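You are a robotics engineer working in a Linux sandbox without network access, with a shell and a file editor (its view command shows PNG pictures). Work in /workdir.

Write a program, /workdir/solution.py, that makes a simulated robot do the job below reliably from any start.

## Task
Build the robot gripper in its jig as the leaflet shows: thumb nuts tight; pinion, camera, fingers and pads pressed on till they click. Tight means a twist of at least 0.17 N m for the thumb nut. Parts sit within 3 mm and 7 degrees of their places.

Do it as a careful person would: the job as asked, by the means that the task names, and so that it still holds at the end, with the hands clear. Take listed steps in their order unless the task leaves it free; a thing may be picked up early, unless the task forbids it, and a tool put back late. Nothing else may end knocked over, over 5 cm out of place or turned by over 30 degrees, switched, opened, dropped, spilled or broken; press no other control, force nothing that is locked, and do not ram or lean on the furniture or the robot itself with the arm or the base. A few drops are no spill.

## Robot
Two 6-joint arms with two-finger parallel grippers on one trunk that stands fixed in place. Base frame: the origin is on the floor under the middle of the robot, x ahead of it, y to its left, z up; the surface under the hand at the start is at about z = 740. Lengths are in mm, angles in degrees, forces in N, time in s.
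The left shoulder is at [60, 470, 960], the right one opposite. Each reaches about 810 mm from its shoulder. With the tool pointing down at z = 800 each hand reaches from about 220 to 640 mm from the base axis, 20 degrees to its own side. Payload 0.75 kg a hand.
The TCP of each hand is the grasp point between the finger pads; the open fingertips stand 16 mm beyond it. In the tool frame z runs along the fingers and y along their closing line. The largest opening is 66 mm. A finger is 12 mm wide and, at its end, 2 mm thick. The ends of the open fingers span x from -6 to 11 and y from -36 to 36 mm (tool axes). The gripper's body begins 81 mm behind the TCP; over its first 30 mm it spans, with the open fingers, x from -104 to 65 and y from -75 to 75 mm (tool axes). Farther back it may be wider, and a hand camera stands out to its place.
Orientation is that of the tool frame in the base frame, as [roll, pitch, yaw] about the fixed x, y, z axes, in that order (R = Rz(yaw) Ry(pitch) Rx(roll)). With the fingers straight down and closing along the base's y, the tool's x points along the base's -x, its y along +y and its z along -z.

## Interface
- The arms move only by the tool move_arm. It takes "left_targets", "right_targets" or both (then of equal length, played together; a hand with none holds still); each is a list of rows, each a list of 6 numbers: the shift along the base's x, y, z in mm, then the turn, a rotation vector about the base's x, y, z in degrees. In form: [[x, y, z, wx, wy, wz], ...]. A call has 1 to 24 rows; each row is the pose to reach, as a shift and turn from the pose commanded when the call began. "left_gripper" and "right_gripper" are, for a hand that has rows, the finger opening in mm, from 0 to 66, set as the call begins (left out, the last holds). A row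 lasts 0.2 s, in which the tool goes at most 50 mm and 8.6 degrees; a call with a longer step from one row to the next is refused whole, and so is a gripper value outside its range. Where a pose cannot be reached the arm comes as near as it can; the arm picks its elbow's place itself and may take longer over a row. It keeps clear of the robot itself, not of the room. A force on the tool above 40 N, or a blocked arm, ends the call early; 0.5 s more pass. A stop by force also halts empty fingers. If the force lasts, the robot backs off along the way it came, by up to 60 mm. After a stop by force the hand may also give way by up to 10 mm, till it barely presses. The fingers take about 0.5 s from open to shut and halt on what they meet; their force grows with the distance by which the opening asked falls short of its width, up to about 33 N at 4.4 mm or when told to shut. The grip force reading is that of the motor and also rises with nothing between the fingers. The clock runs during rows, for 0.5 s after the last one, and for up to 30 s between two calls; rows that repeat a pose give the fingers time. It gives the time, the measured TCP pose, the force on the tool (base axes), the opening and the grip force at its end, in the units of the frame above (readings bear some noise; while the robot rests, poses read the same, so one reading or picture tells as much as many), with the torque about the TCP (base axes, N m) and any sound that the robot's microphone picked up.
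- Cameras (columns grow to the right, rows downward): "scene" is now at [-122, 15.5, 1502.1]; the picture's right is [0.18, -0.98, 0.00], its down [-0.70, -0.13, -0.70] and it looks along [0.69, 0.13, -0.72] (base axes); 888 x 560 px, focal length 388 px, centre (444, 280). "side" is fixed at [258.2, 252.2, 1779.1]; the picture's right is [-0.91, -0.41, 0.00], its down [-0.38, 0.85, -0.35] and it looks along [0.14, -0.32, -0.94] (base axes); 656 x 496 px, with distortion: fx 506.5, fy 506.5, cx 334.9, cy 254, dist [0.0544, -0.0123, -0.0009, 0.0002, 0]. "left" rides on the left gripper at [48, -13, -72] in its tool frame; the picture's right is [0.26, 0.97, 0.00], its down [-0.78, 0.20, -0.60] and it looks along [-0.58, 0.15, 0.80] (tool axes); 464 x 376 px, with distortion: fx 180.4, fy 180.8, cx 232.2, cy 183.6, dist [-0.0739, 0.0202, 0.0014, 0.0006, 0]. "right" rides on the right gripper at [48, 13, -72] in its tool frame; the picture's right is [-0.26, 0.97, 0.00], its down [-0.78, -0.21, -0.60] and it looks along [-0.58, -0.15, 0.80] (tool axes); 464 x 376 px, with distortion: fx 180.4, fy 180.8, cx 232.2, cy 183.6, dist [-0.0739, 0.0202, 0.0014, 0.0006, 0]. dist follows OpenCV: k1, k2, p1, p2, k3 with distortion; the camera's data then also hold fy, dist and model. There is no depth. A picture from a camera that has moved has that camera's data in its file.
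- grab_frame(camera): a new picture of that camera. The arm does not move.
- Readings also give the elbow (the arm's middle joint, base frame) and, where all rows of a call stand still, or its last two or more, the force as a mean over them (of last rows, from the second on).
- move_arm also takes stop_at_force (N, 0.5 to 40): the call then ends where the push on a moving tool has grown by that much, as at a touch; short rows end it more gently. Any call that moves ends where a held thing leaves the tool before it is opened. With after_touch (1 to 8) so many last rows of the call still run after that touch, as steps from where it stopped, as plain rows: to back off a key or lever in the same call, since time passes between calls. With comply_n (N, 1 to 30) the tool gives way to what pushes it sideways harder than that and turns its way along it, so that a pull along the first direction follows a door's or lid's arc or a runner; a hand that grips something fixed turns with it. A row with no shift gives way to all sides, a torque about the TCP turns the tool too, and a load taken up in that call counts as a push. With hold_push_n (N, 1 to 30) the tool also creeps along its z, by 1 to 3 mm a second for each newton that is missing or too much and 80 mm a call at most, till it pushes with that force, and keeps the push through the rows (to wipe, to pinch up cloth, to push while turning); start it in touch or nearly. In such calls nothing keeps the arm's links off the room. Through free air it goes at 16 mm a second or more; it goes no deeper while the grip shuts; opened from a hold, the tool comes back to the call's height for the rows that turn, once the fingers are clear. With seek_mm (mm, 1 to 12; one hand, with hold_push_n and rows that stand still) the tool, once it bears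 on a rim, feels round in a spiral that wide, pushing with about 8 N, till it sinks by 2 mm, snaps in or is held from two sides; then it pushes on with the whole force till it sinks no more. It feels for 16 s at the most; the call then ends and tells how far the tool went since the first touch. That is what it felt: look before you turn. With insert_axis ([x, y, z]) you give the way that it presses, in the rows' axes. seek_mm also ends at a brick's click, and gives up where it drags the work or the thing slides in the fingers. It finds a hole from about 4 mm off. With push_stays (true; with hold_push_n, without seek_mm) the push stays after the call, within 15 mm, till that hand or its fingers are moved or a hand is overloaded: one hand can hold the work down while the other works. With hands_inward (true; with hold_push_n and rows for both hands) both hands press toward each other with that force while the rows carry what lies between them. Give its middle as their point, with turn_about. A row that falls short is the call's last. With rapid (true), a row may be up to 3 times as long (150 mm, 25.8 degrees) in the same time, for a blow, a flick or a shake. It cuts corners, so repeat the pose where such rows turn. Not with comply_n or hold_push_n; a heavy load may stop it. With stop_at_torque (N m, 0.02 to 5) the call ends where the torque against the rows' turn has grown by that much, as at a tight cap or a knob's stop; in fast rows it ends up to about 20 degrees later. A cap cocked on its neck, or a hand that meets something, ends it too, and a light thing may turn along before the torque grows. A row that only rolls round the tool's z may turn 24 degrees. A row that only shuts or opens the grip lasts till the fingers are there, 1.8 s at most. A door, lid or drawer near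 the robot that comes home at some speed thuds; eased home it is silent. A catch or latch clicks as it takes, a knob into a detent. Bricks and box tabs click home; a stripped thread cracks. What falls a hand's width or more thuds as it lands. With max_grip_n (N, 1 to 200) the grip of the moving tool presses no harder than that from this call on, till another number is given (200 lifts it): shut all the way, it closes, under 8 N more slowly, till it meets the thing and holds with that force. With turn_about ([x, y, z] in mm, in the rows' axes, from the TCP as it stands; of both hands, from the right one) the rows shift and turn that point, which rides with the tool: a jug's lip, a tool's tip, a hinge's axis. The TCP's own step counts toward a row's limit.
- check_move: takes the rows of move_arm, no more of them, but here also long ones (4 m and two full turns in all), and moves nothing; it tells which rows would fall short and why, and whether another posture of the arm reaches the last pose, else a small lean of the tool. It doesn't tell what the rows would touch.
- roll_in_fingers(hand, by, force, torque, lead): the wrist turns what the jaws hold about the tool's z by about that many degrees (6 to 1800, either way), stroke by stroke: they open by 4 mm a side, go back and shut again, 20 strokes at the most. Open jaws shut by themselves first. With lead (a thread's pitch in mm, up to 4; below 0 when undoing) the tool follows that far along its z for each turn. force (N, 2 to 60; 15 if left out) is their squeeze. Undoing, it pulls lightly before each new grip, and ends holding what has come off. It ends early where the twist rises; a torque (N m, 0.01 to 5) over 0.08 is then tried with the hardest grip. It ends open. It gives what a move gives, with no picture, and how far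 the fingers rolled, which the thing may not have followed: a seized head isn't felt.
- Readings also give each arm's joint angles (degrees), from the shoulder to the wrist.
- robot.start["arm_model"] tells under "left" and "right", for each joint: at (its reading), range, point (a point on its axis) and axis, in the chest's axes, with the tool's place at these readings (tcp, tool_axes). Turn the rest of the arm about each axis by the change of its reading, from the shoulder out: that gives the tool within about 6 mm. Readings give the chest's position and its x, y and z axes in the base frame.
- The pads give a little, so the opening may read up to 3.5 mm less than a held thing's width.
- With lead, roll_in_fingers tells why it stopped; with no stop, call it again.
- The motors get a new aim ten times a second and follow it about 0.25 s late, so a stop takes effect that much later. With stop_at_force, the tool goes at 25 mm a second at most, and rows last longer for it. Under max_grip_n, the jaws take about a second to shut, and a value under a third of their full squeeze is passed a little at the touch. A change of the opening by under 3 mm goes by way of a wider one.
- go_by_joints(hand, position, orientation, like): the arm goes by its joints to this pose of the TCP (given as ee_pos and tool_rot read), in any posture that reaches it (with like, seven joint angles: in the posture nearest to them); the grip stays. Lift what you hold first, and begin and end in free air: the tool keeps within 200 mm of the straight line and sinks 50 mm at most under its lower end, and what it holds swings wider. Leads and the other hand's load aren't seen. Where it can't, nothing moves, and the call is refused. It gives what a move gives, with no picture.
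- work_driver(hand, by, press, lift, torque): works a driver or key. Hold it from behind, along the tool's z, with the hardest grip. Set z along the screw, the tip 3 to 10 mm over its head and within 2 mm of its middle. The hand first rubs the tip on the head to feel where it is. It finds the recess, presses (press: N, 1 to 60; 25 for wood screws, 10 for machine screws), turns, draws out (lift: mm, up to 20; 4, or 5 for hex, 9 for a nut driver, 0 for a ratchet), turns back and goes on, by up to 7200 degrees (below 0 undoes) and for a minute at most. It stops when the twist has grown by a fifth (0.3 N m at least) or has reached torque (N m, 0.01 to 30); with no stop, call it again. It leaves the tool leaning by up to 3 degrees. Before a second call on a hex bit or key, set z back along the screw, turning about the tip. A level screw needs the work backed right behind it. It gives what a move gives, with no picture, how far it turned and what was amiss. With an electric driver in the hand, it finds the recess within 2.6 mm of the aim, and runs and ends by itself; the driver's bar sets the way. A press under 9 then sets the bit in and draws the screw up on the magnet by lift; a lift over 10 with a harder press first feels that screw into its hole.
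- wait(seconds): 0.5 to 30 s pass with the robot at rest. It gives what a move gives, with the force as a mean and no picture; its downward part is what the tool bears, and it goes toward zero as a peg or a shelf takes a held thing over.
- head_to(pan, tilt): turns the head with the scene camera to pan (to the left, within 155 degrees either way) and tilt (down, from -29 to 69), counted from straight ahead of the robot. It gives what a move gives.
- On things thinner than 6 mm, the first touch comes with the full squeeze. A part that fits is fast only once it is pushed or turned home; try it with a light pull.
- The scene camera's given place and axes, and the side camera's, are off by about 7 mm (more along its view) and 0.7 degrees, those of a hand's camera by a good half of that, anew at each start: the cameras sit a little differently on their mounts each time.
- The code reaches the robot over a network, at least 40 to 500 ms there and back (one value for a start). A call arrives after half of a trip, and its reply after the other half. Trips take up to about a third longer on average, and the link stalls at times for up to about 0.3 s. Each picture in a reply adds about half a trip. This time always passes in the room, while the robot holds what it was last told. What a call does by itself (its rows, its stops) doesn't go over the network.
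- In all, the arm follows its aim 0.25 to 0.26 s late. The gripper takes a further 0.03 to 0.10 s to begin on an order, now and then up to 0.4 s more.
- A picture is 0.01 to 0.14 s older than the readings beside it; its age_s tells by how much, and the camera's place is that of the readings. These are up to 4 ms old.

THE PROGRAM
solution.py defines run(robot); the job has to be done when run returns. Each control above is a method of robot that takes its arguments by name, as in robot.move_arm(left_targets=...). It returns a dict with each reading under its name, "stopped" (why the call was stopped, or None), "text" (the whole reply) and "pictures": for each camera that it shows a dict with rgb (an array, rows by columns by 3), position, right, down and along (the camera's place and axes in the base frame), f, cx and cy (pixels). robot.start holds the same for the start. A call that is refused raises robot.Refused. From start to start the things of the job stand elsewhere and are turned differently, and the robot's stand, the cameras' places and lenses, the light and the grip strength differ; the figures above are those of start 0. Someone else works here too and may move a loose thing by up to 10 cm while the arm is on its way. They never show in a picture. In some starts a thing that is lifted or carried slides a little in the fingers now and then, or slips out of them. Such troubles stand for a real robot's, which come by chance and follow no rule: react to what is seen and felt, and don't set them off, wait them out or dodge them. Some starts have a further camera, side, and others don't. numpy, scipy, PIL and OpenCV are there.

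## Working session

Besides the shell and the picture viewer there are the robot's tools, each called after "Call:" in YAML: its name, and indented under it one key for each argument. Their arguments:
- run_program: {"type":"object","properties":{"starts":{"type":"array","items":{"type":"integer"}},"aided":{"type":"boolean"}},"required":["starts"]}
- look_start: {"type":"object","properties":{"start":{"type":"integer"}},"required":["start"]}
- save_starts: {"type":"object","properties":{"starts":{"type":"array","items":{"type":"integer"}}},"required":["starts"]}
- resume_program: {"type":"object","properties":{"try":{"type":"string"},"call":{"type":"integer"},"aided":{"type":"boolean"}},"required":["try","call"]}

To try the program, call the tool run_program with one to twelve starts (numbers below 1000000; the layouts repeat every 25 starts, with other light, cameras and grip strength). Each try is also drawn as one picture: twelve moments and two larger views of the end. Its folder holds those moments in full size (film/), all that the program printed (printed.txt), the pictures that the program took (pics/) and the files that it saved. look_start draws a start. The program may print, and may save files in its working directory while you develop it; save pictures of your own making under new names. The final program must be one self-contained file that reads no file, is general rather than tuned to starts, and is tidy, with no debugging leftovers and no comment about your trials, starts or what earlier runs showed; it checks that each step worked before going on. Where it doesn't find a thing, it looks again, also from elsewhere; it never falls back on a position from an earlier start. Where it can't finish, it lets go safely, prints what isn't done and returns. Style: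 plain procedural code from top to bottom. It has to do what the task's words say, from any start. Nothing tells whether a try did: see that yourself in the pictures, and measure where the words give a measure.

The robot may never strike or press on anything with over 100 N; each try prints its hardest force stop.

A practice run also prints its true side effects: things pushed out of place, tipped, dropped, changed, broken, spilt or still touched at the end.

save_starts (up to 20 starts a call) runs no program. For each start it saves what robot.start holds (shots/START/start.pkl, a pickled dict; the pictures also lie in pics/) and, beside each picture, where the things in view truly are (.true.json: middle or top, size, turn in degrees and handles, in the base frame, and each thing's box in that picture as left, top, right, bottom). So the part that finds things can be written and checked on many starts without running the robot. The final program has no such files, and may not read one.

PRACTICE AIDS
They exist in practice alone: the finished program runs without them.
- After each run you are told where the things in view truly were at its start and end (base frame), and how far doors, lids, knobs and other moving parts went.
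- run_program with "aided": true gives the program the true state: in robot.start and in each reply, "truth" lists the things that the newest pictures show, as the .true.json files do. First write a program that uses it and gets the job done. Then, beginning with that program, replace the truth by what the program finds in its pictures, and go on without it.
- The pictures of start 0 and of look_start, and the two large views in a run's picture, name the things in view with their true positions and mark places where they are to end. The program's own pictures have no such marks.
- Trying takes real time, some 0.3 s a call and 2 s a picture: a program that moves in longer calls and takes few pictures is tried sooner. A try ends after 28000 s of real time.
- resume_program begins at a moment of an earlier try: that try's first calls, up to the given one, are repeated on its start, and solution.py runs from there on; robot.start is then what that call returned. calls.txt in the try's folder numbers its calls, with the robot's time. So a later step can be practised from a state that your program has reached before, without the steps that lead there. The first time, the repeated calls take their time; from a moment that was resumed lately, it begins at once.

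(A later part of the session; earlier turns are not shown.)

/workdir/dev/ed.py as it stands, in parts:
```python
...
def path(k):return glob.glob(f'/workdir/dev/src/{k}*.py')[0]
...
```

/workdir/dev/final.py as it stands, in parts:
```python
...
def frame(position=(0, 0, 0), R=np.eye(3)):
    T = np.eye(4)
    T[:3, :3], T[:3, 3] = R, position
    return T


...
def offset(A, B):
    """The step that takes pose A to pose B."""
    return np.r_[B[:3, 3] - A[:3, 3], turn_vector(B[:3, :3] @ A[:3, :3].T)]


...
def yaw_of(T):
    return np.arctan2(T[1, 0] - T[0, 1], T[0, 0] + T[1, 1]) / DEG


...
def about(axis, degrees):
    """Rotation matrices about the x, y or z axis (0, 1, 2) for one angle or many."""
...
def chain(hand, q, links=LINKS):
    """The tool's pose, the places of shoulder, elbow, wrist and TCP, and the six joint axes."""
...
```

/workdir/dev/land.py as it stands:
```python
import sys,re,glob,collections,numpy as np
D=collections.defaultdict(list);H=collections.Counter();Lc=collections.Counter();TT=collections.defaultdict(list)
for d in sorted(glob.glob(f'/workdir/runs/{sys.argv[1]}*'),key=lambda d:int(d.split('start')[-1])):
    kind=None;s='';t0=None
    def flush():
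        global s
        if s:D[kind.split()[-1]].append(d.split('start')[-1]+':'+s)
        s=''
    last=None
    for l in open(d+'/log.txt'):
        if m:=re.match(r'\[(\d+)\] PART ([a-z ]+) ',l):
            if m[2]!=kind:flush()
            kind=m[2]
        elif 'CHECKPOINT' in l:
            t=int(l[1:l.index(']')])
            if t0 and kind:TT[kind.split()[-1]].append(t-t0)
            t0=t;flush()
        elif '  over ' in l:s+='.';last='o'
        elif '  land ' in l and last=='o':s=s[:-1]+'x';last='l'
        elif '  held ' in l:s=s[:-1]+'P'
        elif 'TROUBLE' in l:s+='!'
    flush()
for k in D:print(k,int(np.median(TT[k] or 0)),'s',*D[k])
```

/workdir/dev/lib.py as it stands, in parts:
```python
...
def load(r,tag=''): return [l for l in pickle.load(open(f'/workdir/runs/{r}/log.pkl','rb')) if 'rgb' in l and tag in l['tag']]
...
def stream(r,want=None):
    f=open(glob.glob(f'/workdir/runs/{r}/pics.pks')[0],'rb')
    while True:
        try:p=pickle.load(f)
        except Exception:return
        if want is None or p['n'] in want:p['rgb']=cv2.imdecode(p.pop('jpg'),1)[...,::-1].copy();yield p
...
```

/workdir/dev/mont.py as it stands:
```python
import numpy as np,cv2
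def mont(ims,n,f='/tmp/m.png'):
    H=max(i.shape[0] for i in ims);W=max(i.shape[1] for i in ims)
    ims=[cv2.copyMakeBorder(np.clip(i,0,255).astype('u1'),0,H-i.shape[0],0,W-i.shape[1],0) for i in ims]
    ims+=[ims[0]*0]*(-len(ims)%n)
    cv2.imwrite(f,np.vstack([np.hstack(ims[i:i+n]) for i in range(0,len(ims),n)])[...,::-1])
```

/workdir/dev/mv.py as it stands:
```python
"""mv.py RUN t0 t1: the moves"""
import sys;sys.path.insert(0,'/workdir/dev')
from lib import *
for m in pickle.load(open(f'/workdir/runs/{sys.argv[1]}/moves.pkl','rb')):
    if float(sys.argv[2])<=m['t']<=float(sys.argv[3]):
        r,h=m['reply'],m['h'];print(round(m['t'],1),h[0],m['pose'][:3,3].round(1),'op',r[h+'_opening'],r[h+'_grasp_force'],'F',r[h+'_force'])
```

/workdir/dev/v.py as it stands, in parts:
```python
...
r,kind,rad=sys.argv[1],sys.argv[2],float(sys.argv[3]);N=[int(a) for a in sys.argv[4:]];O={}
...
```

```bash
cd /workdir; python dev/land.py 031 | cut -c1-330; for s in 2 8 14 45 31 35 46 30 26 11; do echo "== $s: $(grep -h 'TROUBLE' runs/031_start$s/log.txt | sed 's/TROUBLE the//' | tr '\n' ';' | cut -c1-600) $(tail -1 runs/031_start$s/log.txt)"; done
```

```text
battery 124 s 2:P 8:.P 11:P 14:P 26:.P 30:...P 31:.P 35:P 45:P 46:P
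controller 116 s 2:.P 8:.P 11:P 14:.P 26:P 30:P 31:.P 35:.P 45:.P 46:..P
servo 119 s 2:.P 8:..x...x.x.P 11:!P 14:..P 26:.P 30:x.P 31:P 35:xP 45:!P 46:..P
deck 108 s 2:..P 8:P 11:P 14:...P 26:!...P 30:P 31:P 35:P 45:.P 46:P
pinion 81 s 2:!...P 8:!!..x.x.P 11:P 14:P 26:P 30:P 31:P 35:P 45:P 46:.P
rack 126 s 2:....P 2:P 8:.x................P 8:.xP 11:P 11:P 14:P!.....P 14:P 26:P 26:P 30:P 30:P 31:P 31:P 35:!P 35:.P 45:P 45:.P!.xx.x.x..x.x.x.x!P 46:..P 46:.P!P
spacer 96 s 2:P 2:...P 8:.P 8:.x.P 11:.P 11:.P 14:..P 14:P 26:.P 26:P 30:P 30:P 31:P 31:P 35:P 35:P 45:P 45:.P..x.x.x.x.P 46:..P 46:.P
roller 83 s 2:.xP!!! 2:!!!! 8:xxx...P 8:x..xxxxxP 11:P 11:.P 14:.xP 14:.P 26:xxxxx.P 26:..x!...xxxP 30:.P 30:...P 31:P 31:...P 35:xx.xx.xxx.x!xP 35:P 45:xP 45:.x.x.x.x.x..x..x.x!P 46:.x..P 46:P
nut 501 s 2:! 8:.xP 8:P 11:P 11:.P 14:.P!!!!!!! 14:P 26:P 26:.xP 30:P 30:xx.xxP 31:P 31:P 35:P 35:...P 45:P 45:xP 46:!P 46:P
cover 146 s 8:!.x.P 11:.P 14:...P 26:.xxx!xP 30:!..P 31:..P 35:..P 45:.....P 46:..P
camera 89 s 8:P 11:P 14:.P 26:P 30:.P 31:P 35:P 45:!!!!!P 46:.P
finger 143 s 8:.x.x...x.x.x..xx.x!.P 8:.P 11:P 11:.xxP 14:......x.xP 14:..P 26:..xP 26:P 30:P 30:.P 31:x.!P 31:P 35:.P!x!.P 35:.P 45:! 45:P 45:..x......P 46:P 46:P
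pad 88 s 8:..x..P 8:.x 11:.P 11:P 14:P 14:P 26:P 26:P 30:P 30:xP 31:P 31:P 35:P 35:P 45:.P 45:P 45:! 46:..P 46:.xP
== 2: [702]  pinion is not where it was;[1344]  roller is not in its seat;[1490]  roller is nowhere to be seen;[1631]  roller is nowhere to be seen;[1722] TROUBLE no grip brings the roller to its place;[1816]  roller is not where it was;[1940]  roller is nowhere to be seen;[2058] TROUBLE no grip brings the roller to its place;[2070] TROUBLE no grip brings the roller to its place; [2075] cpu 113
== 8: [976]  pinion slipped out;[1028]  pinion slipped out;[2439]  cover slipped out;[4097]  blue finger did not find its place; [4601] cpu 162
== 14: [708]  blue rack is not in its seat;[1912]  thumb nut is not on its stud;[1990]  thumb nut is not on its stud;[2036]  thumb nut is not on its stud;[2142]  thumb nut is not on its stud;[2195]  thumb nut is not on its stud;[2272]  thumb nut is not on its stud;[2318]  thumb nut is not on its stud; [3486] cpu 141
== 45: [358]  servo slipped out;[857]  orange rack is not in its seat;[1118]  orange rack did not find its place;[1835]  roller did not find its place;[2180] TROUBLE no grip brings the palm camera to its place;[2199] TROUBLE no grip brings the palm camera to its place;[2259]  right hand did not get to its place;[2325]  right hand did not get to its place;[2390]  right hand did not get to its place;[2453]  right hand did not get to its place;[3943]  left arm has no clear way; [3974] cpu 179
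== 31: [2813]  blue finger did not find its place; [3358] cpu 126
== 35: [709]  right arm has no clear way;[1491]  roller did not find its place;[3203]  right arm has no clear way;[3310]  right arm has no clear way; [3806] cpu 153
== 46: [910]  orange rack is not in its seat;[1823]  thumb nut slipped out; [3717] cpu 126
== 30: [1437]  left arm was stopped on its way; [3340] cpu 121
== 26: [599]  deck slipped out;[1483]  left arm was stopped on its way;[1884]  cover did not find its place; [3744] cpu 140
== 11: [404]  servo slipped out; [2900] cpu 132
```

View /workdir/runs/031_start35/film.png

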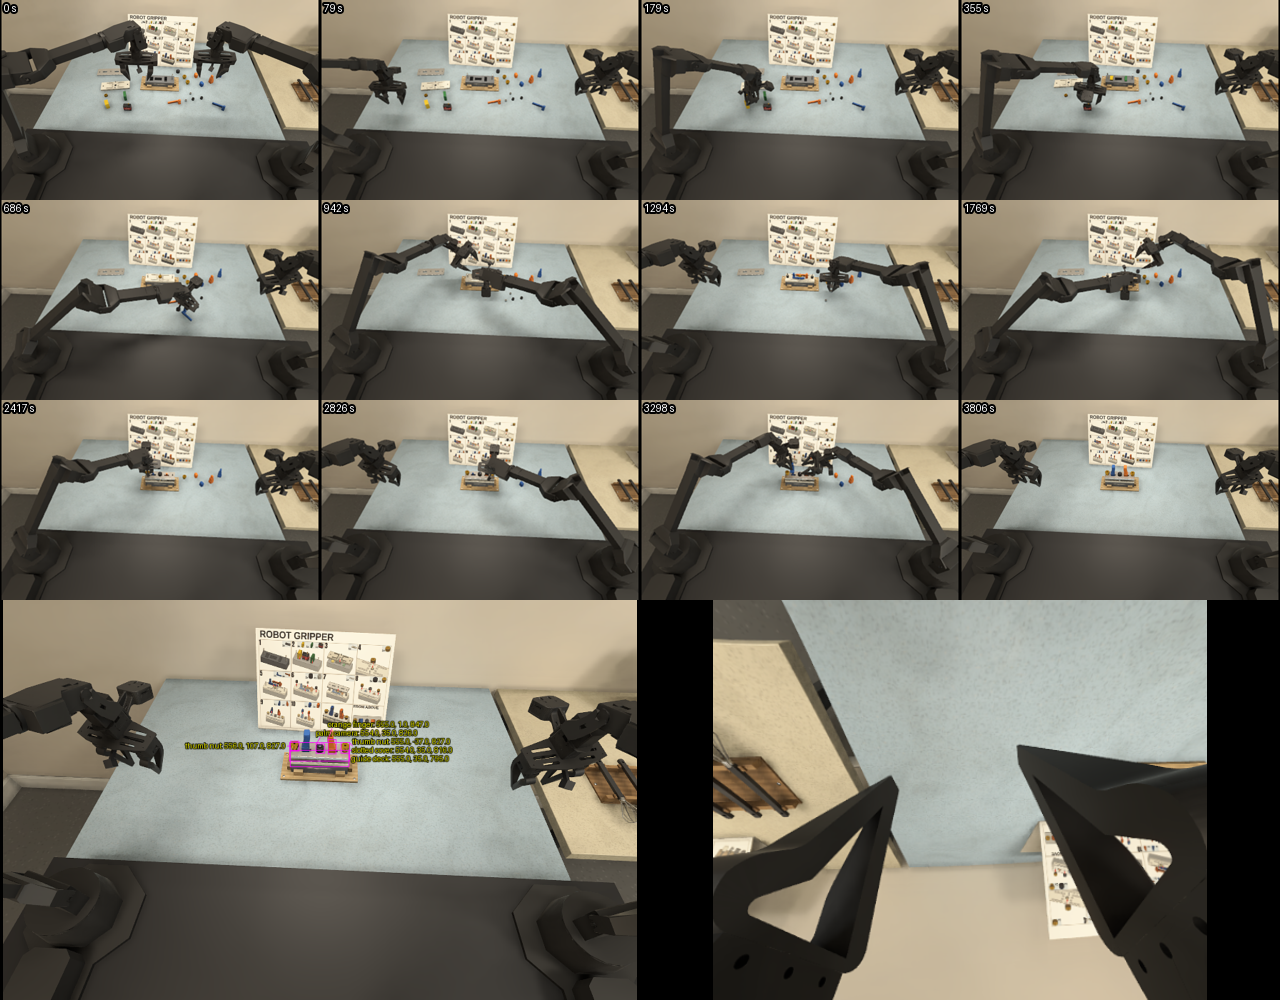

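```bash
cd /workdir; cat dev/lg; for s in 35 45; do echo == $s; grep -h "SEATED.*\(rack\|finger\|pad\)\|slide " runs/031_start$s/log.txt | sed 's/free.*\] \(-\?[0-9.]*\) \[/err \1 [/; s/  */ /g; s/\.0\b//g' | cut -c1-150; done
```

```text
#!/bin/bash
# lg RUN t0 t1 [obs]
awk -v a=$2 -v b=$3 -F'[][]' '$2+0>=a && $2+0<=b' /workdir/runs/$1/log.txt | grep -v "${4:+@@@}   obs" | sed -E 's/np.float64\((.{4})[0-9]*\)/\1/g; s/\.0([,)])/\1/g; s/(twist.*\] [-0-9.]+) \[.*/\1/; s/ doubt.*//; s/  +/ /g; s/([0-9]\.[0-9])[0-9]([] ].*\])/\1\2/g' | cut -c1-190
== 35
[808] slide -2.08
[810] slide -1.12
[816] SEATED blue rack 0.79 [-1.96 -0.2 -0.18 0.03 -0.03 0.06] err -2.4 [(550, 42, 813, 90)]
[839] slide -1.74
[846] SEATED blue rack 0.75 [-2.29 -0.47 0.31 0.24 0.17 0.02] err -2.7 [(550, 42, 813, 90)]
[870] slide -2.84
[872] slide -1.94
[874] slide -1.78
[880] SEATED blue rack 0.77 [-1.4 -0.46 0.04 0.01 0.04 -0.02] err -1.7 [(550, 42, 813, 89)]
[970] slide -2.73
[972] slide 2.01
[973] slide 0.95
[980] SEATED orange rack 0.81 [ 1.4 -0.59 0.17 -0.14 0.14 -0.06] err -1.9 [(559, 22, 813, -91)]
[1018] slide -2.18
[1020] slide -1.37
[1021] slide -0.95
[1027] SEATED orange rack 0.85 [ 0.83 0.03 0.38 -0.18 0.11 -0.49] err -1.2 [(561, 23, 813, -91)]
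[1686] SEATED blue rack 0.56 [ 2.78 -0.64 0.43 0.2 0.02 -0.25] err 2.1 [(550, 47, 813, 89)]
[1716] slide 1.52
[1719] slide 2.47
[1720] slide 1.52
[1726] SEATED blue rack 0.81 [ 0.87 -0.7 0.76 -0.11 -0.14 0.39] err 0.1 [(552, 44, 813, 90)]
[1738] SEATED orange rack 0.84 [ 2.52 -0.71 0.18 -0.04 0.1 -0.44] err -3.8 [(560, 21, 813, -91)]
[1764] slide -5.55
[1766] slide -4.73
[1767] slide -3.56
[1768] slide -2.1
[1769] slide -0.92
[1775] SEATED orange rack 0.83 [ 1.27 -0.82 0.24 -0.17 0.21 -1.19] err -1.7 [(560, 23, 813, -92)]
[1803] slide -2.14
[1806] slide -1.04
[1807] slide -0.97
[1813] SEATED orange rack 0.78 [ 0.47 -1.05 0.24 0.17 0.16 -1.17] err -0.3 [(560, 25, 813, -92)]
[3422] SEATED blue finger 0.85 [-0.07 0.64 0.05 -0.05 -0.25 -0.05] err 0.3 []
[3525] SEATED orange finger 0.88 [ 0.28 -0.16 -0.64 0.03 -0.21 0.61] err -3.3 [(555, -2, 847, -90)]
[3548] slide -3.85
[3550] slide -3.08
[3552] slide -2.83
[3553] slide -0.89
[3559] SEATED orange finger 0.59 [-0.27 -0.44 0.11 -0.01 -0.15 0.43] err -0.1 [(554, 1, 847, -91)]
[3682] slide -2.81
[3684] slide -1.99
[3685] slide -1.57
[3691] SEATED blue pad 0.82 [ 0.08 -0.17 -0.91 0.08 -0.11 0.05] err -0.8 []
[3764] SEATED orange pad 0.8 [ 0.12 -0.2 -0.04 0.19 0.04 0.32] err -0 []
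[3782] SEATED blue pad 0.87 [ 0.78 0.1 -0.92 -0.01 -0. 0.15] err -0.4 []
[3795] SEATED orange pad 0.74 [ 0.45 -0.25 -0.78 0.05 0.04 -0.1 ] err 0.3 []
== 45
[767] SEATED blue rack 0.77 [ 0.4 -0.1 0.01 0.16 0.1 0.5 ] err 0.2 [(551, 45, 813, 90)]
[848] slide -1.38
[850] slide 2.89
[851] slide 1.13
[852] slide 1.04
[857] SEATED orange rack 0.48 [ 0.73 1.44 0.22 -0.18 0.1 0.54] err -1 [(560, 24, 815, -90)]
[879] SEATED orange rack 0.43 [ 2.41 0.01 0.11 -0.12 0.09 0.72] err -2.2 [(560, 24, 815, -90)]
[898] SEATED orange rack 0.46 [ 1.2 -0.02 -0.17 0.31 -0.02 -0.6 ] err -1.2 [(560, 24, 815, -90)]
[1231] SEATED orange rack 0.87 [-1.18 0.46 0.37 -0.2 0.1 -0.12] err 1.2 [(562, 25, 813, -90)]
[1946] SEATED blue rack 0.86 [14.65 -1.24 0.22 0.06 -0.03 -1.11] err 15 [(552, 61, 813, 88)]
[1980] slide 14.22
[1982] slide 13.11
[1982] slide 10.77
[1984] slide 8.63
[1984] slide 5.44
[1986] slide 3.01
[1991] SEATED blue rack 0.86 [-0.36 -0.84 0.03 -0.13 -0.14 -0.93] err 0.2 [(552, 46, 813, 88)]
[1999] SEATED orange rack 0.92 [-0.87 -0.44 0.03 -0.11 -0.24 -1.4 ] err 1.3 [(561, 27, 813, -91)]
[3546] SEATED blue finger 0.86 [-0.03 -0.12 0.39 0.03 -0.11 0.08] err -0.9 []
[3684] slide 1.06
[3685] slide 1.24
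[3686] slide 1.3
[3687] slide 1.22
[3688] slide 1.01
[3694] SEATED orange finger 0.81 [-0.24 -0.16 -0.32 -0.19 -0.05 0.91] err 1 [(556, -1, 847, -90)]
[3806] slide -2.43
[3808] slide -2.52
[3809] slide -2.59
[3810] slide -2.1
[3811] slide -1.75
[3817] SEATED blue pad 0.85 [ 0.27 -0.23 0.23 -0. -0.23 -0.28] err -0.8 []
[3875] slide 3.07
[3877] slide 3.11
[3878] slide 2.71
[3879] slide 1.28
[3880] slide 0.91
[3885] SEATED orange pad 0.88 [-0.26 0.22 -0.27 0.02 0.13 0.32] err 1.7 []
[3920] slide 2.6
[3922] slide 1.51
[3928] SEATED orange pad 0.89 [-0.1 0.86 0.41 -0.26 0.12 0.12] err -1.2 []
[3938] SEATED blue pad 0.82 [-0.01 -0.08 0.16 -0.1 -0.02 0.38] err -0.3 []
[3965] SEATED orange pad 0.89 [ 0.05 -0.1 0.63 0.04 -0.02 -0.04] err -1.2 []
```

```bash
cd /workdir; cat > dev/hist.py <<'E'
"""hist.py RUN kind... : estimated place of bodies over time"""
import sys;sys.path.insert(0,'/workdir/dev')
import lib,numpy as np
run=sys.argv[1];kinds=sys.argv[2:];last=None
for p in lib.stream(run):
    B={k:T for k,T,o in p['bodies']}
    v=np.array([[*B[k][:3,3],lib.yaw_of(B[k])] for k in kinds if k in B])
    if last is None or v.shape!=last.shape or abs(v-last).max()>1.0:
        print(p['n'],round(p['t']),p['cam'][0],p['tag'][-6:],' | '.join(' '.join(f'{x:.1f}' for x in r) for r in v));last=v
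E
python dev/hist.py 031_start35 jig housing; cat dev/v.py
```

```text
0 0 l  500.0 0.0 780.0 0.0 | 500.0 0.0 787.0 0.0
4 14 l  545.4 37.9 740.0 -89.8 | 545.4 37.9 747.0 -89.9
5 18 l  549.2 35.7 740.0 -90.0 | 549.3 35.7 747.0 -90.0
8 33 l  550.3 36.7 740.0 -90.1 | 550.4 36.7 747.0 -90.1
11 47 r  554.9 40.4 740.0 -89.6 | 555.0 40.4 747.0 -89.6
15 66 r  556.1 40.8 740.0 -89.4 | 556.2 40.8 747.0 -89.4
24 95 l  555.2 42.3 740.0 -89.3 | 555.3 42.3 747.0 -89.3
52 289 l roller 556.2 42.0 739.9 -89.2 | 556.1 42.0 747.0 -89.1
72 407 r servo 555.9 41.4 739.9 -89.2 | 556.0 40.8 747.0 -89.2
347 1903 r cover 555.9 41.5 740.0 -89.2 | 557.0 41.3 747.1 -89.3
395 2349 l mb nut 556.1 41.4 740.1 -89.3 | 556.0 41.3 747.2 -89.8
431 2884 r mb nut 556.2 41.4 740.1 -89.3 | 556.2 42.3 747.2 -89.3
504 3499 l finger 556.1 41.3 740.2 -89.3 | 556.9 43.4 747.3 -89.8
"""v.py RUN kind radius n n ...   close-ups (fitted outline if observed, else expected); radius 0 = whole pictures"""
import sys;sys.path.insert(0,'/workdir/dev')
from lib import *
r,kind,rad=sys.argv[1],sys.argv[2],float(sys.argv[3]);N=[int(a) for a in sys.argv[4:]];O={}
r=r if 'start' in r else r+'*'
try:
    f=open(glob.glob(f'/workdir/runs/{r}/obs.pks')[0],'rb')
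    while True:n,k,T,fit=pickle.load(f);O[n,k]=T
except Exception:pass
ims=[]
for p in stream(r,N):
    B=pbodies(p)
    for (n,k),T in O.items():
        if n==p['n']:
            c=[b for b in B if b.kind==k]
            if c:min(c,key=lambda b:np.linalg.norm(b.T[:3,3]-(p['T']@T)[:3,3])).T=p['T']@T
    if rad:
        b=min([b for b in B if kind in b.kind],key=lambda b:np.linalg.norm(b.T[:3,3]-apply(p['tool'],(10,0,40)))-(b.T[2,3]>760)*100);c=apply(b.T,b.shape.middle)
        near=[b]+[x for x in B if x is not b and np.linalg.norm(apply(x.T,x.shape.middle)-c)<x.shape.radius+rad]
        im=shown(p,near,c,rad,330,1.5,B) if not os.environ.get('RAW') else upright(p,c,rad,330,1.5).astype('u1')
    else:im=overlay(pview(p),[b for b in B if kind in b.kind],B,1,gain=1.4)
    ims.append(cv2.putText(np.ascontiguousarray(im),f"{p['n']} {p['cam'][0]} t{p['t']:.0f}",(3,12),0,.45,(255,0,0)))
mont(ims,min(len(ims),4 if rad else 3))
```

```bash
cd /workdir; dev/lg 031_start35 3495 3526 obs | cut -c1-110 | head -50; python dev/v.py 031_start35 cover 75 503 504 505 506 507 508 509 510
```

```text
[3496] obs 503 r housing 0.9 [ 0.08 0.42 -0.12 0.04 -0.02 0.03]
[3496] obs 503 r cover 0.6 [-0.68 0.72 1.25 0.24 0.34 0.15]
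[3496] obs 502 l cover 0.9 [-0.3 2.9 -0.72 0.24 0.1 0.03]
[3496] obs 503 r orange rack 0.6 [ 0.12 -1.31 0.19 -0.03 0.08 -0.04]
[3496] obs 502 l orange rack 0.7 [-0.18 -0.05 0.27 -0.04 -0. -0.03]
[3496] obs 503 r orange rack 0.6 [ 0.12 -1.36 0.2 -0.07 0.09 -0.06]
[3496] obs 502 l orange rack 0.8 [-0.18 -0.05 0.27 -0.04 -0. -0.03]
[3496] obs 503 r orange finger 0.6 [-0.02 -0.01 -0.06 -0.01 0.56 -0.31]
[3496] obs 502 l orange finger 0.8 [-0.76 0.14 1. 0.11 -0.79 -0.03]
[3496] obs 503 r orange finger 0.7 [ 1.1 -0.1 -0.98 0.48 4.64 -0.26]
[3496] obs 502 l orange finger 0.3 [-0. 0. 0. -0. -0. -0.]
[3499] obs 504 l cover 0.9 [-0.18 0.15 -0.03 0. 0.05 0.01]
[3499] obs 504 l orange rack 0.7 [-0.08 -0.08 0.04 0.01 0.02 0.02]
[3499] obs 504 l orange rack 0.8 [-0.11 -1.64 0.03 0.01 0.02 0.02]
[3499] obs 504 l orange finger 0.8 [ 0.11 -0.2 0.46 -0.13 -0.13 -0. ]
[3503] obs 506 r housing 0.9 [ 0.2 -0.08 0.17 -0. 0.01 -0.09]
[3503] obs 506 r cover 0.6 [-0.45 -0.14 0.25 0.15 -0.01 0.25]
[3503] obs 505 l cover 0.9 [ 0.16 0.24 -0.02 -0.01 0.02 -0.05]
[3503] obs 506 r orange rack 0.8 [ 0.02 0.18 -0.02 -0.09 0.05 -0.05]
[3503] obs 506 r orange rack 0.8 [ 0.01 0.24 -0.03 -0.08 0.05 -0.05]
[3503] obs 506 r orange finger 0.6 [-0.26 -0.01 -0.16 0.04 1.28 -0.09]
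[3503] obs 505 l orange finger 0.8 [-0.07 -0.11 0.46 -0.2 -1.08 -0.05]
[3503] obs 506 r orange finger 0.6 [-0.91 0.13 -0.05 0.31 2.79 -0.23]
[3503] obs 505 l orange finger 0.6 [-0.01 -0.19 0.35 -0.31 -1.34 0.03]
[3503] over 1 [-2.0 -1.3 3.17 -0.54 0.44 0.05] 11.5
[3508] obs 508 r housing 0.9 [-0.0 -0.07 0.03 -0. 0.01 -0.05]
[3508] obs 508 r cover 0.6 [-0.07 -0.1 0.03 0.02 -0.01 0.03]
[3508] obs 507 l cover 0.9 [-0.02 0.27 -0.04 -0.01 0.02 -0.01]
[3508] obs 508 r orange rack 0.7 [ 0.33 -0.06 0.09 -0.04 -0.18 -0.1 ]
[3508] obs 508 r orange rack 0.7 [ 0.34 -0.08 0.1 -0.05 -0.18 -0.1 ]
[3508] obs 508 r orange finger 0.7 [-0.32 0.02 -0.01 0.11 1.5 0.01]
[3508] obs 507 l orange finger 0.9 [ 0.0 -0.1 0.29 -0.31 -1.27 -0.03]
[3508] obs 508 r orange finger 0.7 [-1.07 0.05 0.01 0.23 2.72 0.18]
[3508] obs 507 l orange finger 0.7 [ 0.47 -0.22 0.23 -0.48 -1.85 -0.17]
[3510] over 2 [-1.6 0.35 2.46 -0.14 0.56 -0.16] 11.5
[3513] land [-1.3 -0.03 -6.77 -0.36 0.77 0.15]
[3514] down [-1.0 0.26 -0.1 -0.52 0.67 0.17]
[3514] before 0.5 [-1.0 0.26 -0.1 -0.52 0.67 0.17] 0.0 [-11, -13, 4.8]
[3516] before 2 [-0.7 0.59 0.12 -0.47 0.54 0.15] 0.0 [-3, -3.1, 3.8]
[3516] SOUND heard: snap
[3517] before 4 [-0.8 1.13 -0.87 -0.74 0.29 0.31] 0.0 [-1.1, 0.1, 6.9]
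[3518] obs 510 r housing 0.9 [ 0.13 -0.07 0.2 -0.01 0.02 -0.03]
[3518] obs 510 r cover 0.4 [ 0. -0. -0. -0. 0. -0.]
[3518] obs 509 l cover 0.9 [ 0.07 0.15 0.06 -0.03 0.02 0.07]
[3518] obs 510 r orange rack 0.8 [ 0.51 -0.18 0.2 -0.04 -0.14 0.07]
[3518] obs 510 r orange finger 0.6 [ 0.62 0.02 -0.08 0.15 -0.85 0.06]
[3518] obs 509 l orange finger 0.8 [-0.58 0.04 0.27 -0.13 -0.08 0. ]
[3518] obs 510 r orange finger 0.6 [ 1.51 -0. -0.09 0.11 -2.16 0.23]
[3518] obs 509 l orange finger 0.8 [-1.11 0.1 0.27 -0.06 0.64 0.05]
[3518] held -0.9 0.0 0.3 [-0.3 1.64 0.03 -0.64 -0.85 0.36]
```

View /tmp/m.png

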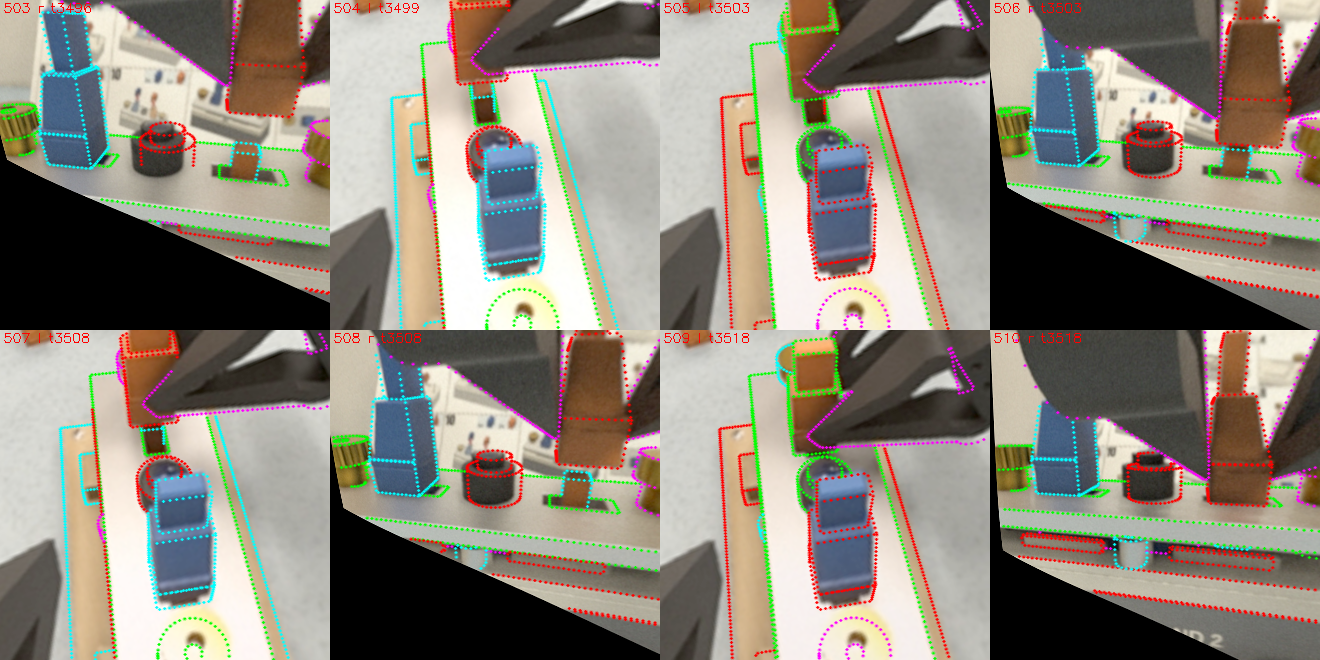

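```bash
cd /workdir; dev/lg 031_start2 1300 1345 | cut -c1-150; echo; dev/lg 031_start35 1330 1560 | grep "land\|SEAT\|hop" | cut -c1-100; dev/lg 031_start2 1320 1345 obs | grep "obs.*roller" | cut -c1-32 | tr '\n' ' '; dev/lg 031_start35 1380 1430 obs | grep "obs.*deck" | cut -c1-28 | tr '\n' ' '; dev/show deck_model tube_model
```

```text
[1319] over 2 [ 0.6 -0.79 3.32 -0.2 -0.35 0.07] 10.5
[1324] over 2 [-0.5 -1.16 2.78 -0.17 0.28 0.32] 10.5
[1326] land [ 2.0 -0.77 -0.7 0.23 -0.52 0.16]
[1336] over 2 [-1.0 -0.59 2.76 0.13 -0.26 0.05] 10.5
[1338] land [-0.8 0.11 -6.54 0. -0.17 -0.02]
[1338] before 0.5 [-0.9 0.15 3.96 0. -0.17 -0.02] 3.0 [3.2, 2.6, 2.9]
[1339] held 1.0 2.5 4.5 [ 1.1 -0.3 7.34 0.19 -1.3 -0.06]
[1344] SEATED roller 0.3 [-0.1 -0.17 -0.05 0.02 -0.01 -0. ] free 0.39 [-0.16 0.06 3.24 -0.61 -0.12 0. ] 0.0 [(555, -99, 772, -90), (631, -10, 746, -25
[1344] TROUBLE the roller is not in its seat

[1365] land [ 0.8 0.27 0.69 -0.45 -1.16 -0.1 ]
[1367] land [ 2.6 0.46 0.31 -0.71 -1.89 0.03]
[1379] land [ 0.9 -0.08 0.49 -0.29 -0.66 -0.31]
[1398] land [-0.1 -0.36 1.97 -0.07 -0.67 0.01]
[1400] land [ 2.1 1.6 0.64 -0.4 -1.26 -0.02]
[1415] land [ 1.2 1.46 0.58 -0.27 -0.99 0.03]
[1436] land [ 0.4 1.57 1.28 -0.54 -0.88 -0.1 ]
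[1438] land [ 1.5 2.51 0.24 -0.67 -1.28 -0.03]
[1451] land [ 0.2 0.6 1.21 -0.43 -0.83 0.02]
[1453] land [ 1.9 2.01 0.11 -0.72 -1.54 0.17]
[1468] land [-0.0 0.83 0.86 -0.16 -0.76 -0.31]
[1470] land [ 1.5 1.39 0.33 -0.56 -1.28 0.19]
[1489] land [ 0.1 2.54 0.78 -0.19 -0.27 -0.45]
[1491] land [ 1.1 2.52 0.94 -0.43 -0.85 -0.06]
[1532] hop left 12 lean 32 True [-62. 51. 74. 40. 44. 95.] [-46. 59. 47. 24. 49. 135.]
[1323] obs 250 r roller 0.9 [ 0. [1328] obs 252 r roller 0.9 [ 0. [1334] obs 255 r roller 0.8 [ 0. [1339] obs 257 r roller 0.9 [ 0. [1344] obs 259 r roller 0.2 [-0. [1344] obs 258 l roller 0.4 [-0. [1344] obs 259 r roller 0.2 [-0. [1344] obs 258 l roller 0.5 [ 0. [1344] obs 259 r roller 0.2 [-0. [1344] obs 258 l roller 0.4 [ 0. [1344] obs 259 r roller 0.1 [-0. [1344] obs 258 l roller 0.4 [-0. [1344] obs 259 r roller 0.1 [-0. [1344] obs 258 l roller 0.4 [-0. [1381] obs 238 l deck 0.8 [- [1381] obs 237 r deck 0.7 [  [1384] obs 239 r deck 0.7 [  [1388] obs 241 l deck 0.8 [- [1388] obs 240 r deck 0.7 [  [1394] obs 243 l deck 0.8 [- [1394] obs 242 r deck 0.7 [  [1403] obs 245 l deck 0.8 [  [1403] obs 244 r deck 0.7 [- [1406] obs 246 r deck 0.7 [- [1410] obs 248 l deck 0.8 [- [1410] obs 247 r deck 0.7 [  [1417] obs 250 l deck 0.8 [- [1417] obs 249 r deck 0.7 [- [1420] obs 251 r deck 0.7 [  [1424] obs 253 l deck 0.8 [- [1424] obs 252 r deck 0.7 [  def deck_model():
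    solids = [box("white", -84.9, 84.9, -28.9, 28.9, 0, 11.5)]
    solids += [lathe("steel", [(2.4, 11.5), (2.4, 21.5), (1.9, 22)], 0, y) for y in (-23.45, 23.45)]
    for s, t in itertools.product((-1, 1), (-1, 1)):
        solids += [box("white", 14.2 * s, 51.8 * s, 17.8 * t, 20.15 * t, 11.5, 16.25),
                   box("white", 13.2 * s, 19.8 * s, 6.05 * t, 8.35 * t, 11.5, 16.25)]
    return solids, [ring(6.4, 11.5), ring(3.7, 11.5, -72), ring(3.7, 11.5, 72)]
def tube_model(stuff, radius, height, bore):
    return [lathe(stuff, [(radius, 0.1), (radius, height)])], [ring(bore, height, sides=12)]
```

```bash
cd /workdir; python dev/v.py 031_start2 roller 25 254 255 256 257; cp /tmp/m.png /tmp/m1.png; python dev/v.py 031_start35 roller 25 240 241 247 248; python -c "
import cv2,numpy as np
cv2.imwrite('/tmp/m.png',np.vstack([cv2.imread('/tmp/m1.png'),cv2.imread('/tmp/m.png')]))"
```

```text
(no output)
```

View /tmp/m.png

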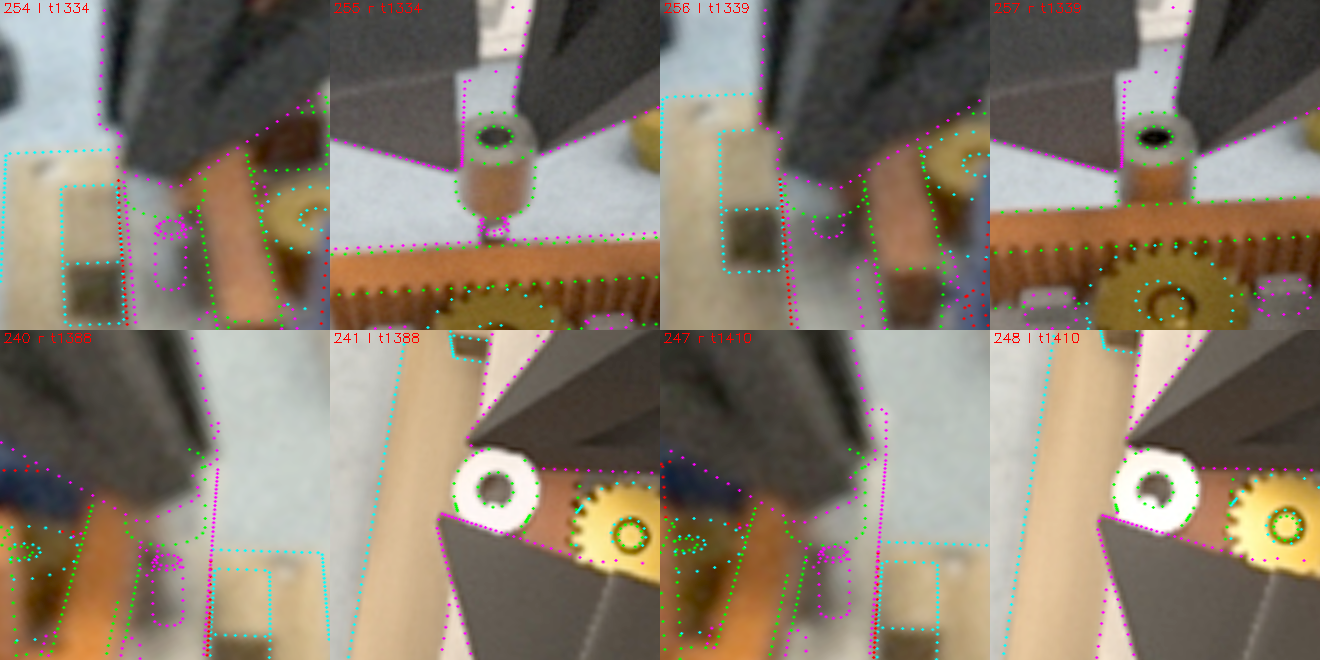

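```bash
cd /workdir; cat > /tmp/rl.py <<'E'
import sys;sys.path.insert(0,'/workdir/dev')
from lib import *
A=[];B=[];C=[]
for f in sorted(glob.glob('/workdir/runs/031*/moves.pkl')):
    M=pickle.load(open(f,'rb'))
    for i,m in enumerate(M[:-2]):
        if m['args']==((),{'pace':.6}):
            tip=lambda q:chain(m['h'],q)[0]@frame(TIP)
            d=offset(tip(m['q0']),tip(m['q']));d[:3]=about(2,-m['q'][0])@d[:3]
            rot=np.linalg.norm(offset(chain(m['h'],m['a0'])[0],chain(m['h'],m['aim'])[0])[3:])
            second=M[i-1]['args']==((),{'pace':.6})
            nxt=offset(tip(m['q']),tip(M[i+1]['q0'] if M[i+1]['args']==((),{'pace':.6}) else M[i+1]['q']))
            (B if second else A).append([*d[:3],rot,nxt[2],*(m['q']-m['q0'])])
for n,X in(('first',A),('second',B)):
    X=np.array(X);print(n,len(X));print(' mean',X.mean(0).round(2));print(' sd',X.std(0).round(2));print(' max',X.max(0).round(2))
X=np.array(A);print(X[np.argsort(-X[:,2])[:6]].round(2))
E
python /tmp/rl.py; dev/lg 031_start14 1880 2040 | grep -v twist | cut -c1-170 | head -20
```

```text
first 347
 mean [ 0.09  0.03  0.42  1.08  0.36  0.    0.01 -0.08 -0.03  0.09  0.01]
 sd [0.45 0.35 0.86 0.7  2.01 0.04 0.06 0.22 0.24 0.23 0.28]
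 max [ 2.43  0.97  6.33  7.21 25.91  0.21  0.33  0.73  0.65  1.53  2.41]
second 143
 mean [-0.08 -0.02  0.35  0.22  0.35  0.   -0.02 -0.03 -0.02  0.09  0.  ]
 sd [0.71 0.79 0.96 0.13 0.88 0.07 0.1  0.26 0.13 0.24 0.14]
 max [3.42 2.38 7.95 0.63 3.44 0.24 0.32 0.64 0.51 1.31 0.57]
[[ 1.14  0.75  6.33  0.57  0.1   0.02  0.09 -1.3  -0.35  0.81  1.03]
 [ 0.64  0.65  5.79  0.32  0.29  0.05 -0.05 -1.03  0.05  1.09 -0.03]
 [ 0.5   0.14  3.9   0.82 -0.65  0.01 -0.   -0.78  0.01  0.91  0.05]
 [ 1.53  0.35  3.44  1.26 -3.28  0.07  0.04 -0.66  0.04  0.42 -0.04]
 [-0.01  0.17  3.39  0.6   0.55 -0.01 -0.07 -0.52 -0.07  0.67  0.2 ]
 [ 0.35 -0.76  3.17  1.25 -0.   -0.03  0.04 -0.79 -0.23  0.96  0.1 ]]
[1881] nut 0.8 [-0.14 0.07 2.98 -0.18 -0.29] [(556, 107, 831, 39), (615, -134, 751, -67)]
[1912] nut 0.4 [ 0. -0. 2.96 -0. 0. ] [(555, 107, 830, 159), (615, -134, 751, -67)]
[1912] TROUBLE the thumb nut is not on its stud
[1927] SEATED thumb nut 0.8 [ 0.31 -0.27 2.32 0.07 -0.06 0. ] free 0.86 [ 0.34 -0.27 2.46 0.32 -0.18 -0.01] 0.0 [(555, 107, 830, 159), (615, -134, 751, -67)]
[1938] nut 0.5 [-0.22 0.1 -0.03 -0.24 -1.04] [(555, 107, 830, 159), (615, -134, 751, -67)]
[1947] lowered 7 [ 0.5 0.1 0.82 1.28 0.35 -0. ]
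[1959] nut 0.8 [-0.1 0.08 2.31 -0.02 0.04] [(555, 107, 830, 159), (615, -134, 751, -67)]
[1990] nut 0.4 [-0.15 0.09 -0.75 -0.33 -1.24] [(555, 107, 830, -67), (615, -134, 751, -67)]
[1990] TROUBLE the thumb nut is not on its stud
[2004] SEATED thumb nut 0.8 [ 0.86 -0.41 1.43 0.01 0.04 0. ] free 0.86 [ 0.87 -0.43 1.48 0.1 0.12 -0. ] 0.0 [(555, 107, 830, -67), (615, -134, 751, -67)]
[2016] nut 0.6 [-0.19 0.08 -0.73 -0.07 -1.18] [(555, 107, 830, -67), (615, -134, 751, -67)]
[2024] lowered 6 [-0.2 0.86 -0.78 1.07 0.98 -0.01]
[2036] nut 0.4 [-0.17 0.13 -0.96 -0.62 -1.32] [(555, 107, 830, -67), (615, -134, 751, -67)]
[2036] TROUBLE the thumb nut is not on its stud
```

```bash
cd /workdir; for a in "14 690 709" "45 838 858" "46 893 911"; do set -- $a; dev/lg 031_start$1 $2 $3 | cut -c1-140 | grep -v "over\|TROUBLE"; dev/lg 031_start$1 $2 $3 obs | grep "obs.*rack" | cut -d' ' -f3 | uniq | tr '\n' ' '; echo; done;  dev/lg 031_start14 1880 2040 obs | grep "obs.*nut" | cut -d' ' -f1,3 | uniq | tr '\n' ' '; dev/show nut_model rack_model
```

```text
[700] land [-1.6 -0.03 -3.99 0.02 0.06 -0.28]
[700] before 0.5 [-1.6 -0.07 0.8 0.02 0.06 -0.28] 0.0 [2.7, -1.8, 3.3]
[701] held 0.8 0.0 1.2 [-0.8 1.04 0.9 -0.48 -1.39 -0.27]
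[701] slide 2.03
[708] SEATED blue rack 0.5 [-0.22 -0.84 0.67 0.15 0.26 -1.47] free 0.79 [-1.78 -0.67 0.54 2.09 3.51 -1.65] 0.3 [(551, 46, 816, 86)]
133 132 133 132 134 136 135 136 135 138 137 138 137 140 139 140 139 140 139 140 139 140 139 140 139 140 139 
[848] land [-0.2 -0.26 -4.62 -0.32 -0.18 0.4 ]
[848] before 0.5 [-0.2 -0.26 0.18 -0.32 -0.18 0.4 ] 0.0 [-9.9, -13.4, 5.9]
[848] held 0.2 1.0 2.4 [-0.6 -1.52 2.25 -0.65 -0.32 0.32]
[848] slide -1.38
[850] slide 2.89
[851] slide 1.13
[852] slide 1.04
[857] SEATED orange rack 0.4 [ 0.73 1.44 0.22 -0.18 0.1 0.54] free 0.59 [ 1.03 -0.88 5.79 -6.12 0.38 0.99] -1.0 [(560, 24, 815, -90)]
156 155 156 155 158 157 160 159 160 159 162 161 162 161 162 161 162 161 162 161 162 161 162 161 
[900] land [ 0.1 -0.12 -4.69 -0.17 -0.24 0.29]
[900] before 0.5 [ 0.1 -0.1 0.11 -0.17 -0.24 0.29] 0.0 [-5, -7.9, 5.4]
[901] held 0.1 2.8 3.3 [-0.0 -1.04 3.07 -0.68 -0.49 -0.02]
[901] slide -1.23
[910] SEATED orange rack 0.4 [2.01 0.03 0.03 0.12 0.09 1.78] free 0.84 [-1.03 1.82 2. 11.16 -0.25 0.56] -2.6 [(559, 26, 815, -89)]
157 156 159 158 159 158 161 160 161 160 161 160 161 160 161 160 161 160 161 160 
[1881] 357 [1912] 358 [1927] 360 [1927] 359 [1927] 360 [1927] 359 [1927] 360 [1927] 359 [1927] 360 [1927] 359 [1927] 360 [1927] 359 [1938] 361 [1959] 362 [1990] 363 [2004] 365 [2004] 364 [2004] 365 [2004] 364 [2004] 365 [2004] 364 [2004] 365 [2004] 364 [2004] 365 [2004] 364 [2016] 366 [2036] 367 def nut_model():
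    return [lathe("brass", [(7.45, 0), (7.45, 11.8)]), lathe("brass", [(11.7, 11.8), (11.7, 21.8)])], [ring(2.85, 21.8, sides=12)]
def rack_model(stuff):
    return [box(stuff, -62.85, -7.05, 9.3, 16.9, 0, 11.9), box(stuff, -7.05, 6.95, -6.9, 16.9, 0, 11.9),
            box(stuff, -5, 5, -5, 5, 11.9, 32.3)], []
```

```bash
cd /workdir; python dev/v.py 031_start14 nut 28 357 358 361 363; dev/lg 031_start45 2199 2460 | cut -c1-150 | grep -v "PART" | head -12; python dev/mv.py 031_start45 2222 2240 | cut -c1-200;  dev/lg 031_start30 1425 1440 | cut -c1-220; dev/lg 031_start26 1470 1484 | cut -c1-220
```

```text
[2199] TROUBLE no grip brings the palm camera to its place
[2218] hop right 24 lean 56 True [ 32. 69. 50. 64. 20. -73.] [ 38. 57. 58. 63. 30. -78.]
[2259] TROUBLE the right hand did not get to its place
[2280] hop right 15 lean 48 False [ 33. 69. 43. 31. 27. 141.] [ 67. 54. 76. -66. 50. -66.]
[2325] TROUBLE the right hand did not get to its place
[2347] hop right 15 lean 48 False [ 33. 69. 43. 30. 26. 142.] [ 67. 54. 76. -66. 50. -66.]
[2390] TROUBLE the right hand did not get to its place
[2413] hop right 24 lean 56 True [ 32. 68. 52. 66. 17. -73.] [ 38. 57. 58. 63. 30. -78.]
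[2453] TROUBLE the right hand did not get to its place
2225.1 r [639.4 -42.7 797. ] op 36.0 0.0 F [-10.5, -6.1, 7.2]
2227.1 r [636.7 -43.7 777.1] op 36.0 0.1 F [-2.4, -2.3, 5.2]
2229.0 r [637.6 -42.2 769.1] op 36.0 0.1 F [-9.2, -6.4, 9.2]
2230.4 r [639.3 -43.4 765.1] op 36.0 0.1 F [-5.3, -3.7, 7.4]
2231.6 r [639.9 -42.8 764.6] op 36.0 0.0 F [-7.4, -5.7, 11.7]
2234.0 r [637.9 -44.2 764.8] op 36.0 0.1 F [-10.6, -6.1, 7.6]
2235.2 r [639.4 -42.9 764.1] op 36.0 0.1 F [-10.4, -6.6, 10.3]
2236.3 r [640.2 -42.3 763.9] op 36.0 0.0 F [-5.1, -5.1, 9.8]
2238.5 r [638.1 -43.6 763.9] op 36.0 0.0 F [-3.8, -3.0, 5.6]
2239.7 r [639.2 -43.2 764.8] op 36.0 0.1 F [-4.6, -3.7, 5.9]
[1427] PART cover 0.7 [650.6 324.24 740. ] 89 0 [(658, 312, 748, -92)]
[1427] hop left 58 lean 24 True [ -5. 69. 33. -23. 75. 92.] [-34. 59. 40. -20. 65. 62.]
[1434] SOUND stopped in row 7 (left hand): the force on the tool passed its limit at 40 N (the readings are from after the stop); the commanded pose is now the measured one
[1437] SHORT [ -4.6 67.38 30.05 -23.27 78.24 90.91] [ -4.61 69.34 30. -23.76 76.28 91.79] [ -4.69 67.4 30.89 -23.34 77.09 90.41]
[1437] TROUBLE the left arm was stopped on its way
[1470] over 2 [-0.6 0.7 1.99 0.44 1.47 -0.49] 10.5
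[1472] land [ 0.6 0.0 0.47 0.62 1.11 -0.3 ]
[1474] land [ 2.1 -0.18 0.44 0.94 0.62 -0.45]
[1476] SOUND left hand out of reach, approached as far as the arm can: row 4 (row 4: the arm would meet the other arm; short by 14.0 mm and 0.0 degrees)
[1478] SHORT [-64.2 36.5 99.65 119.62 34.51 -47.7 ] [-64.28 16.62 90.18 77.89 31.03 1.82] [-64.51 32.69 97.51 104.78 33.34 -30.52]
[1479] SOUND left hand out of reach, approached as far as the arm can: row 3 (row 3: the arm would meet the other arm; short by 14.0 mm and 0.0 degrees)
[1481] SHORT [-64.5 32.69 97.51 104.78 33.34 -30.52] [-64.11 16.62 90.18 77.89 31.03 1.82] [-64.52 29.43 96.08 98.4 32.95 -22.41]
[1482] SOUND left hand out of reach, approached as far as the arm can: row 2 (row 2: the arm would meet the other arm; short by 19.0 mm and 1.0 degrees)
[1483] SHORT [-64.5 29.43 96.08 98.4 32.95 -22.41] [-64.11 16.62 90.18 77.89 31.03 1.82] [-64.5 29.31 96.06 98. 32.97 -21.51]
[1483] TROUBLE the left arm was stopped on its way
```

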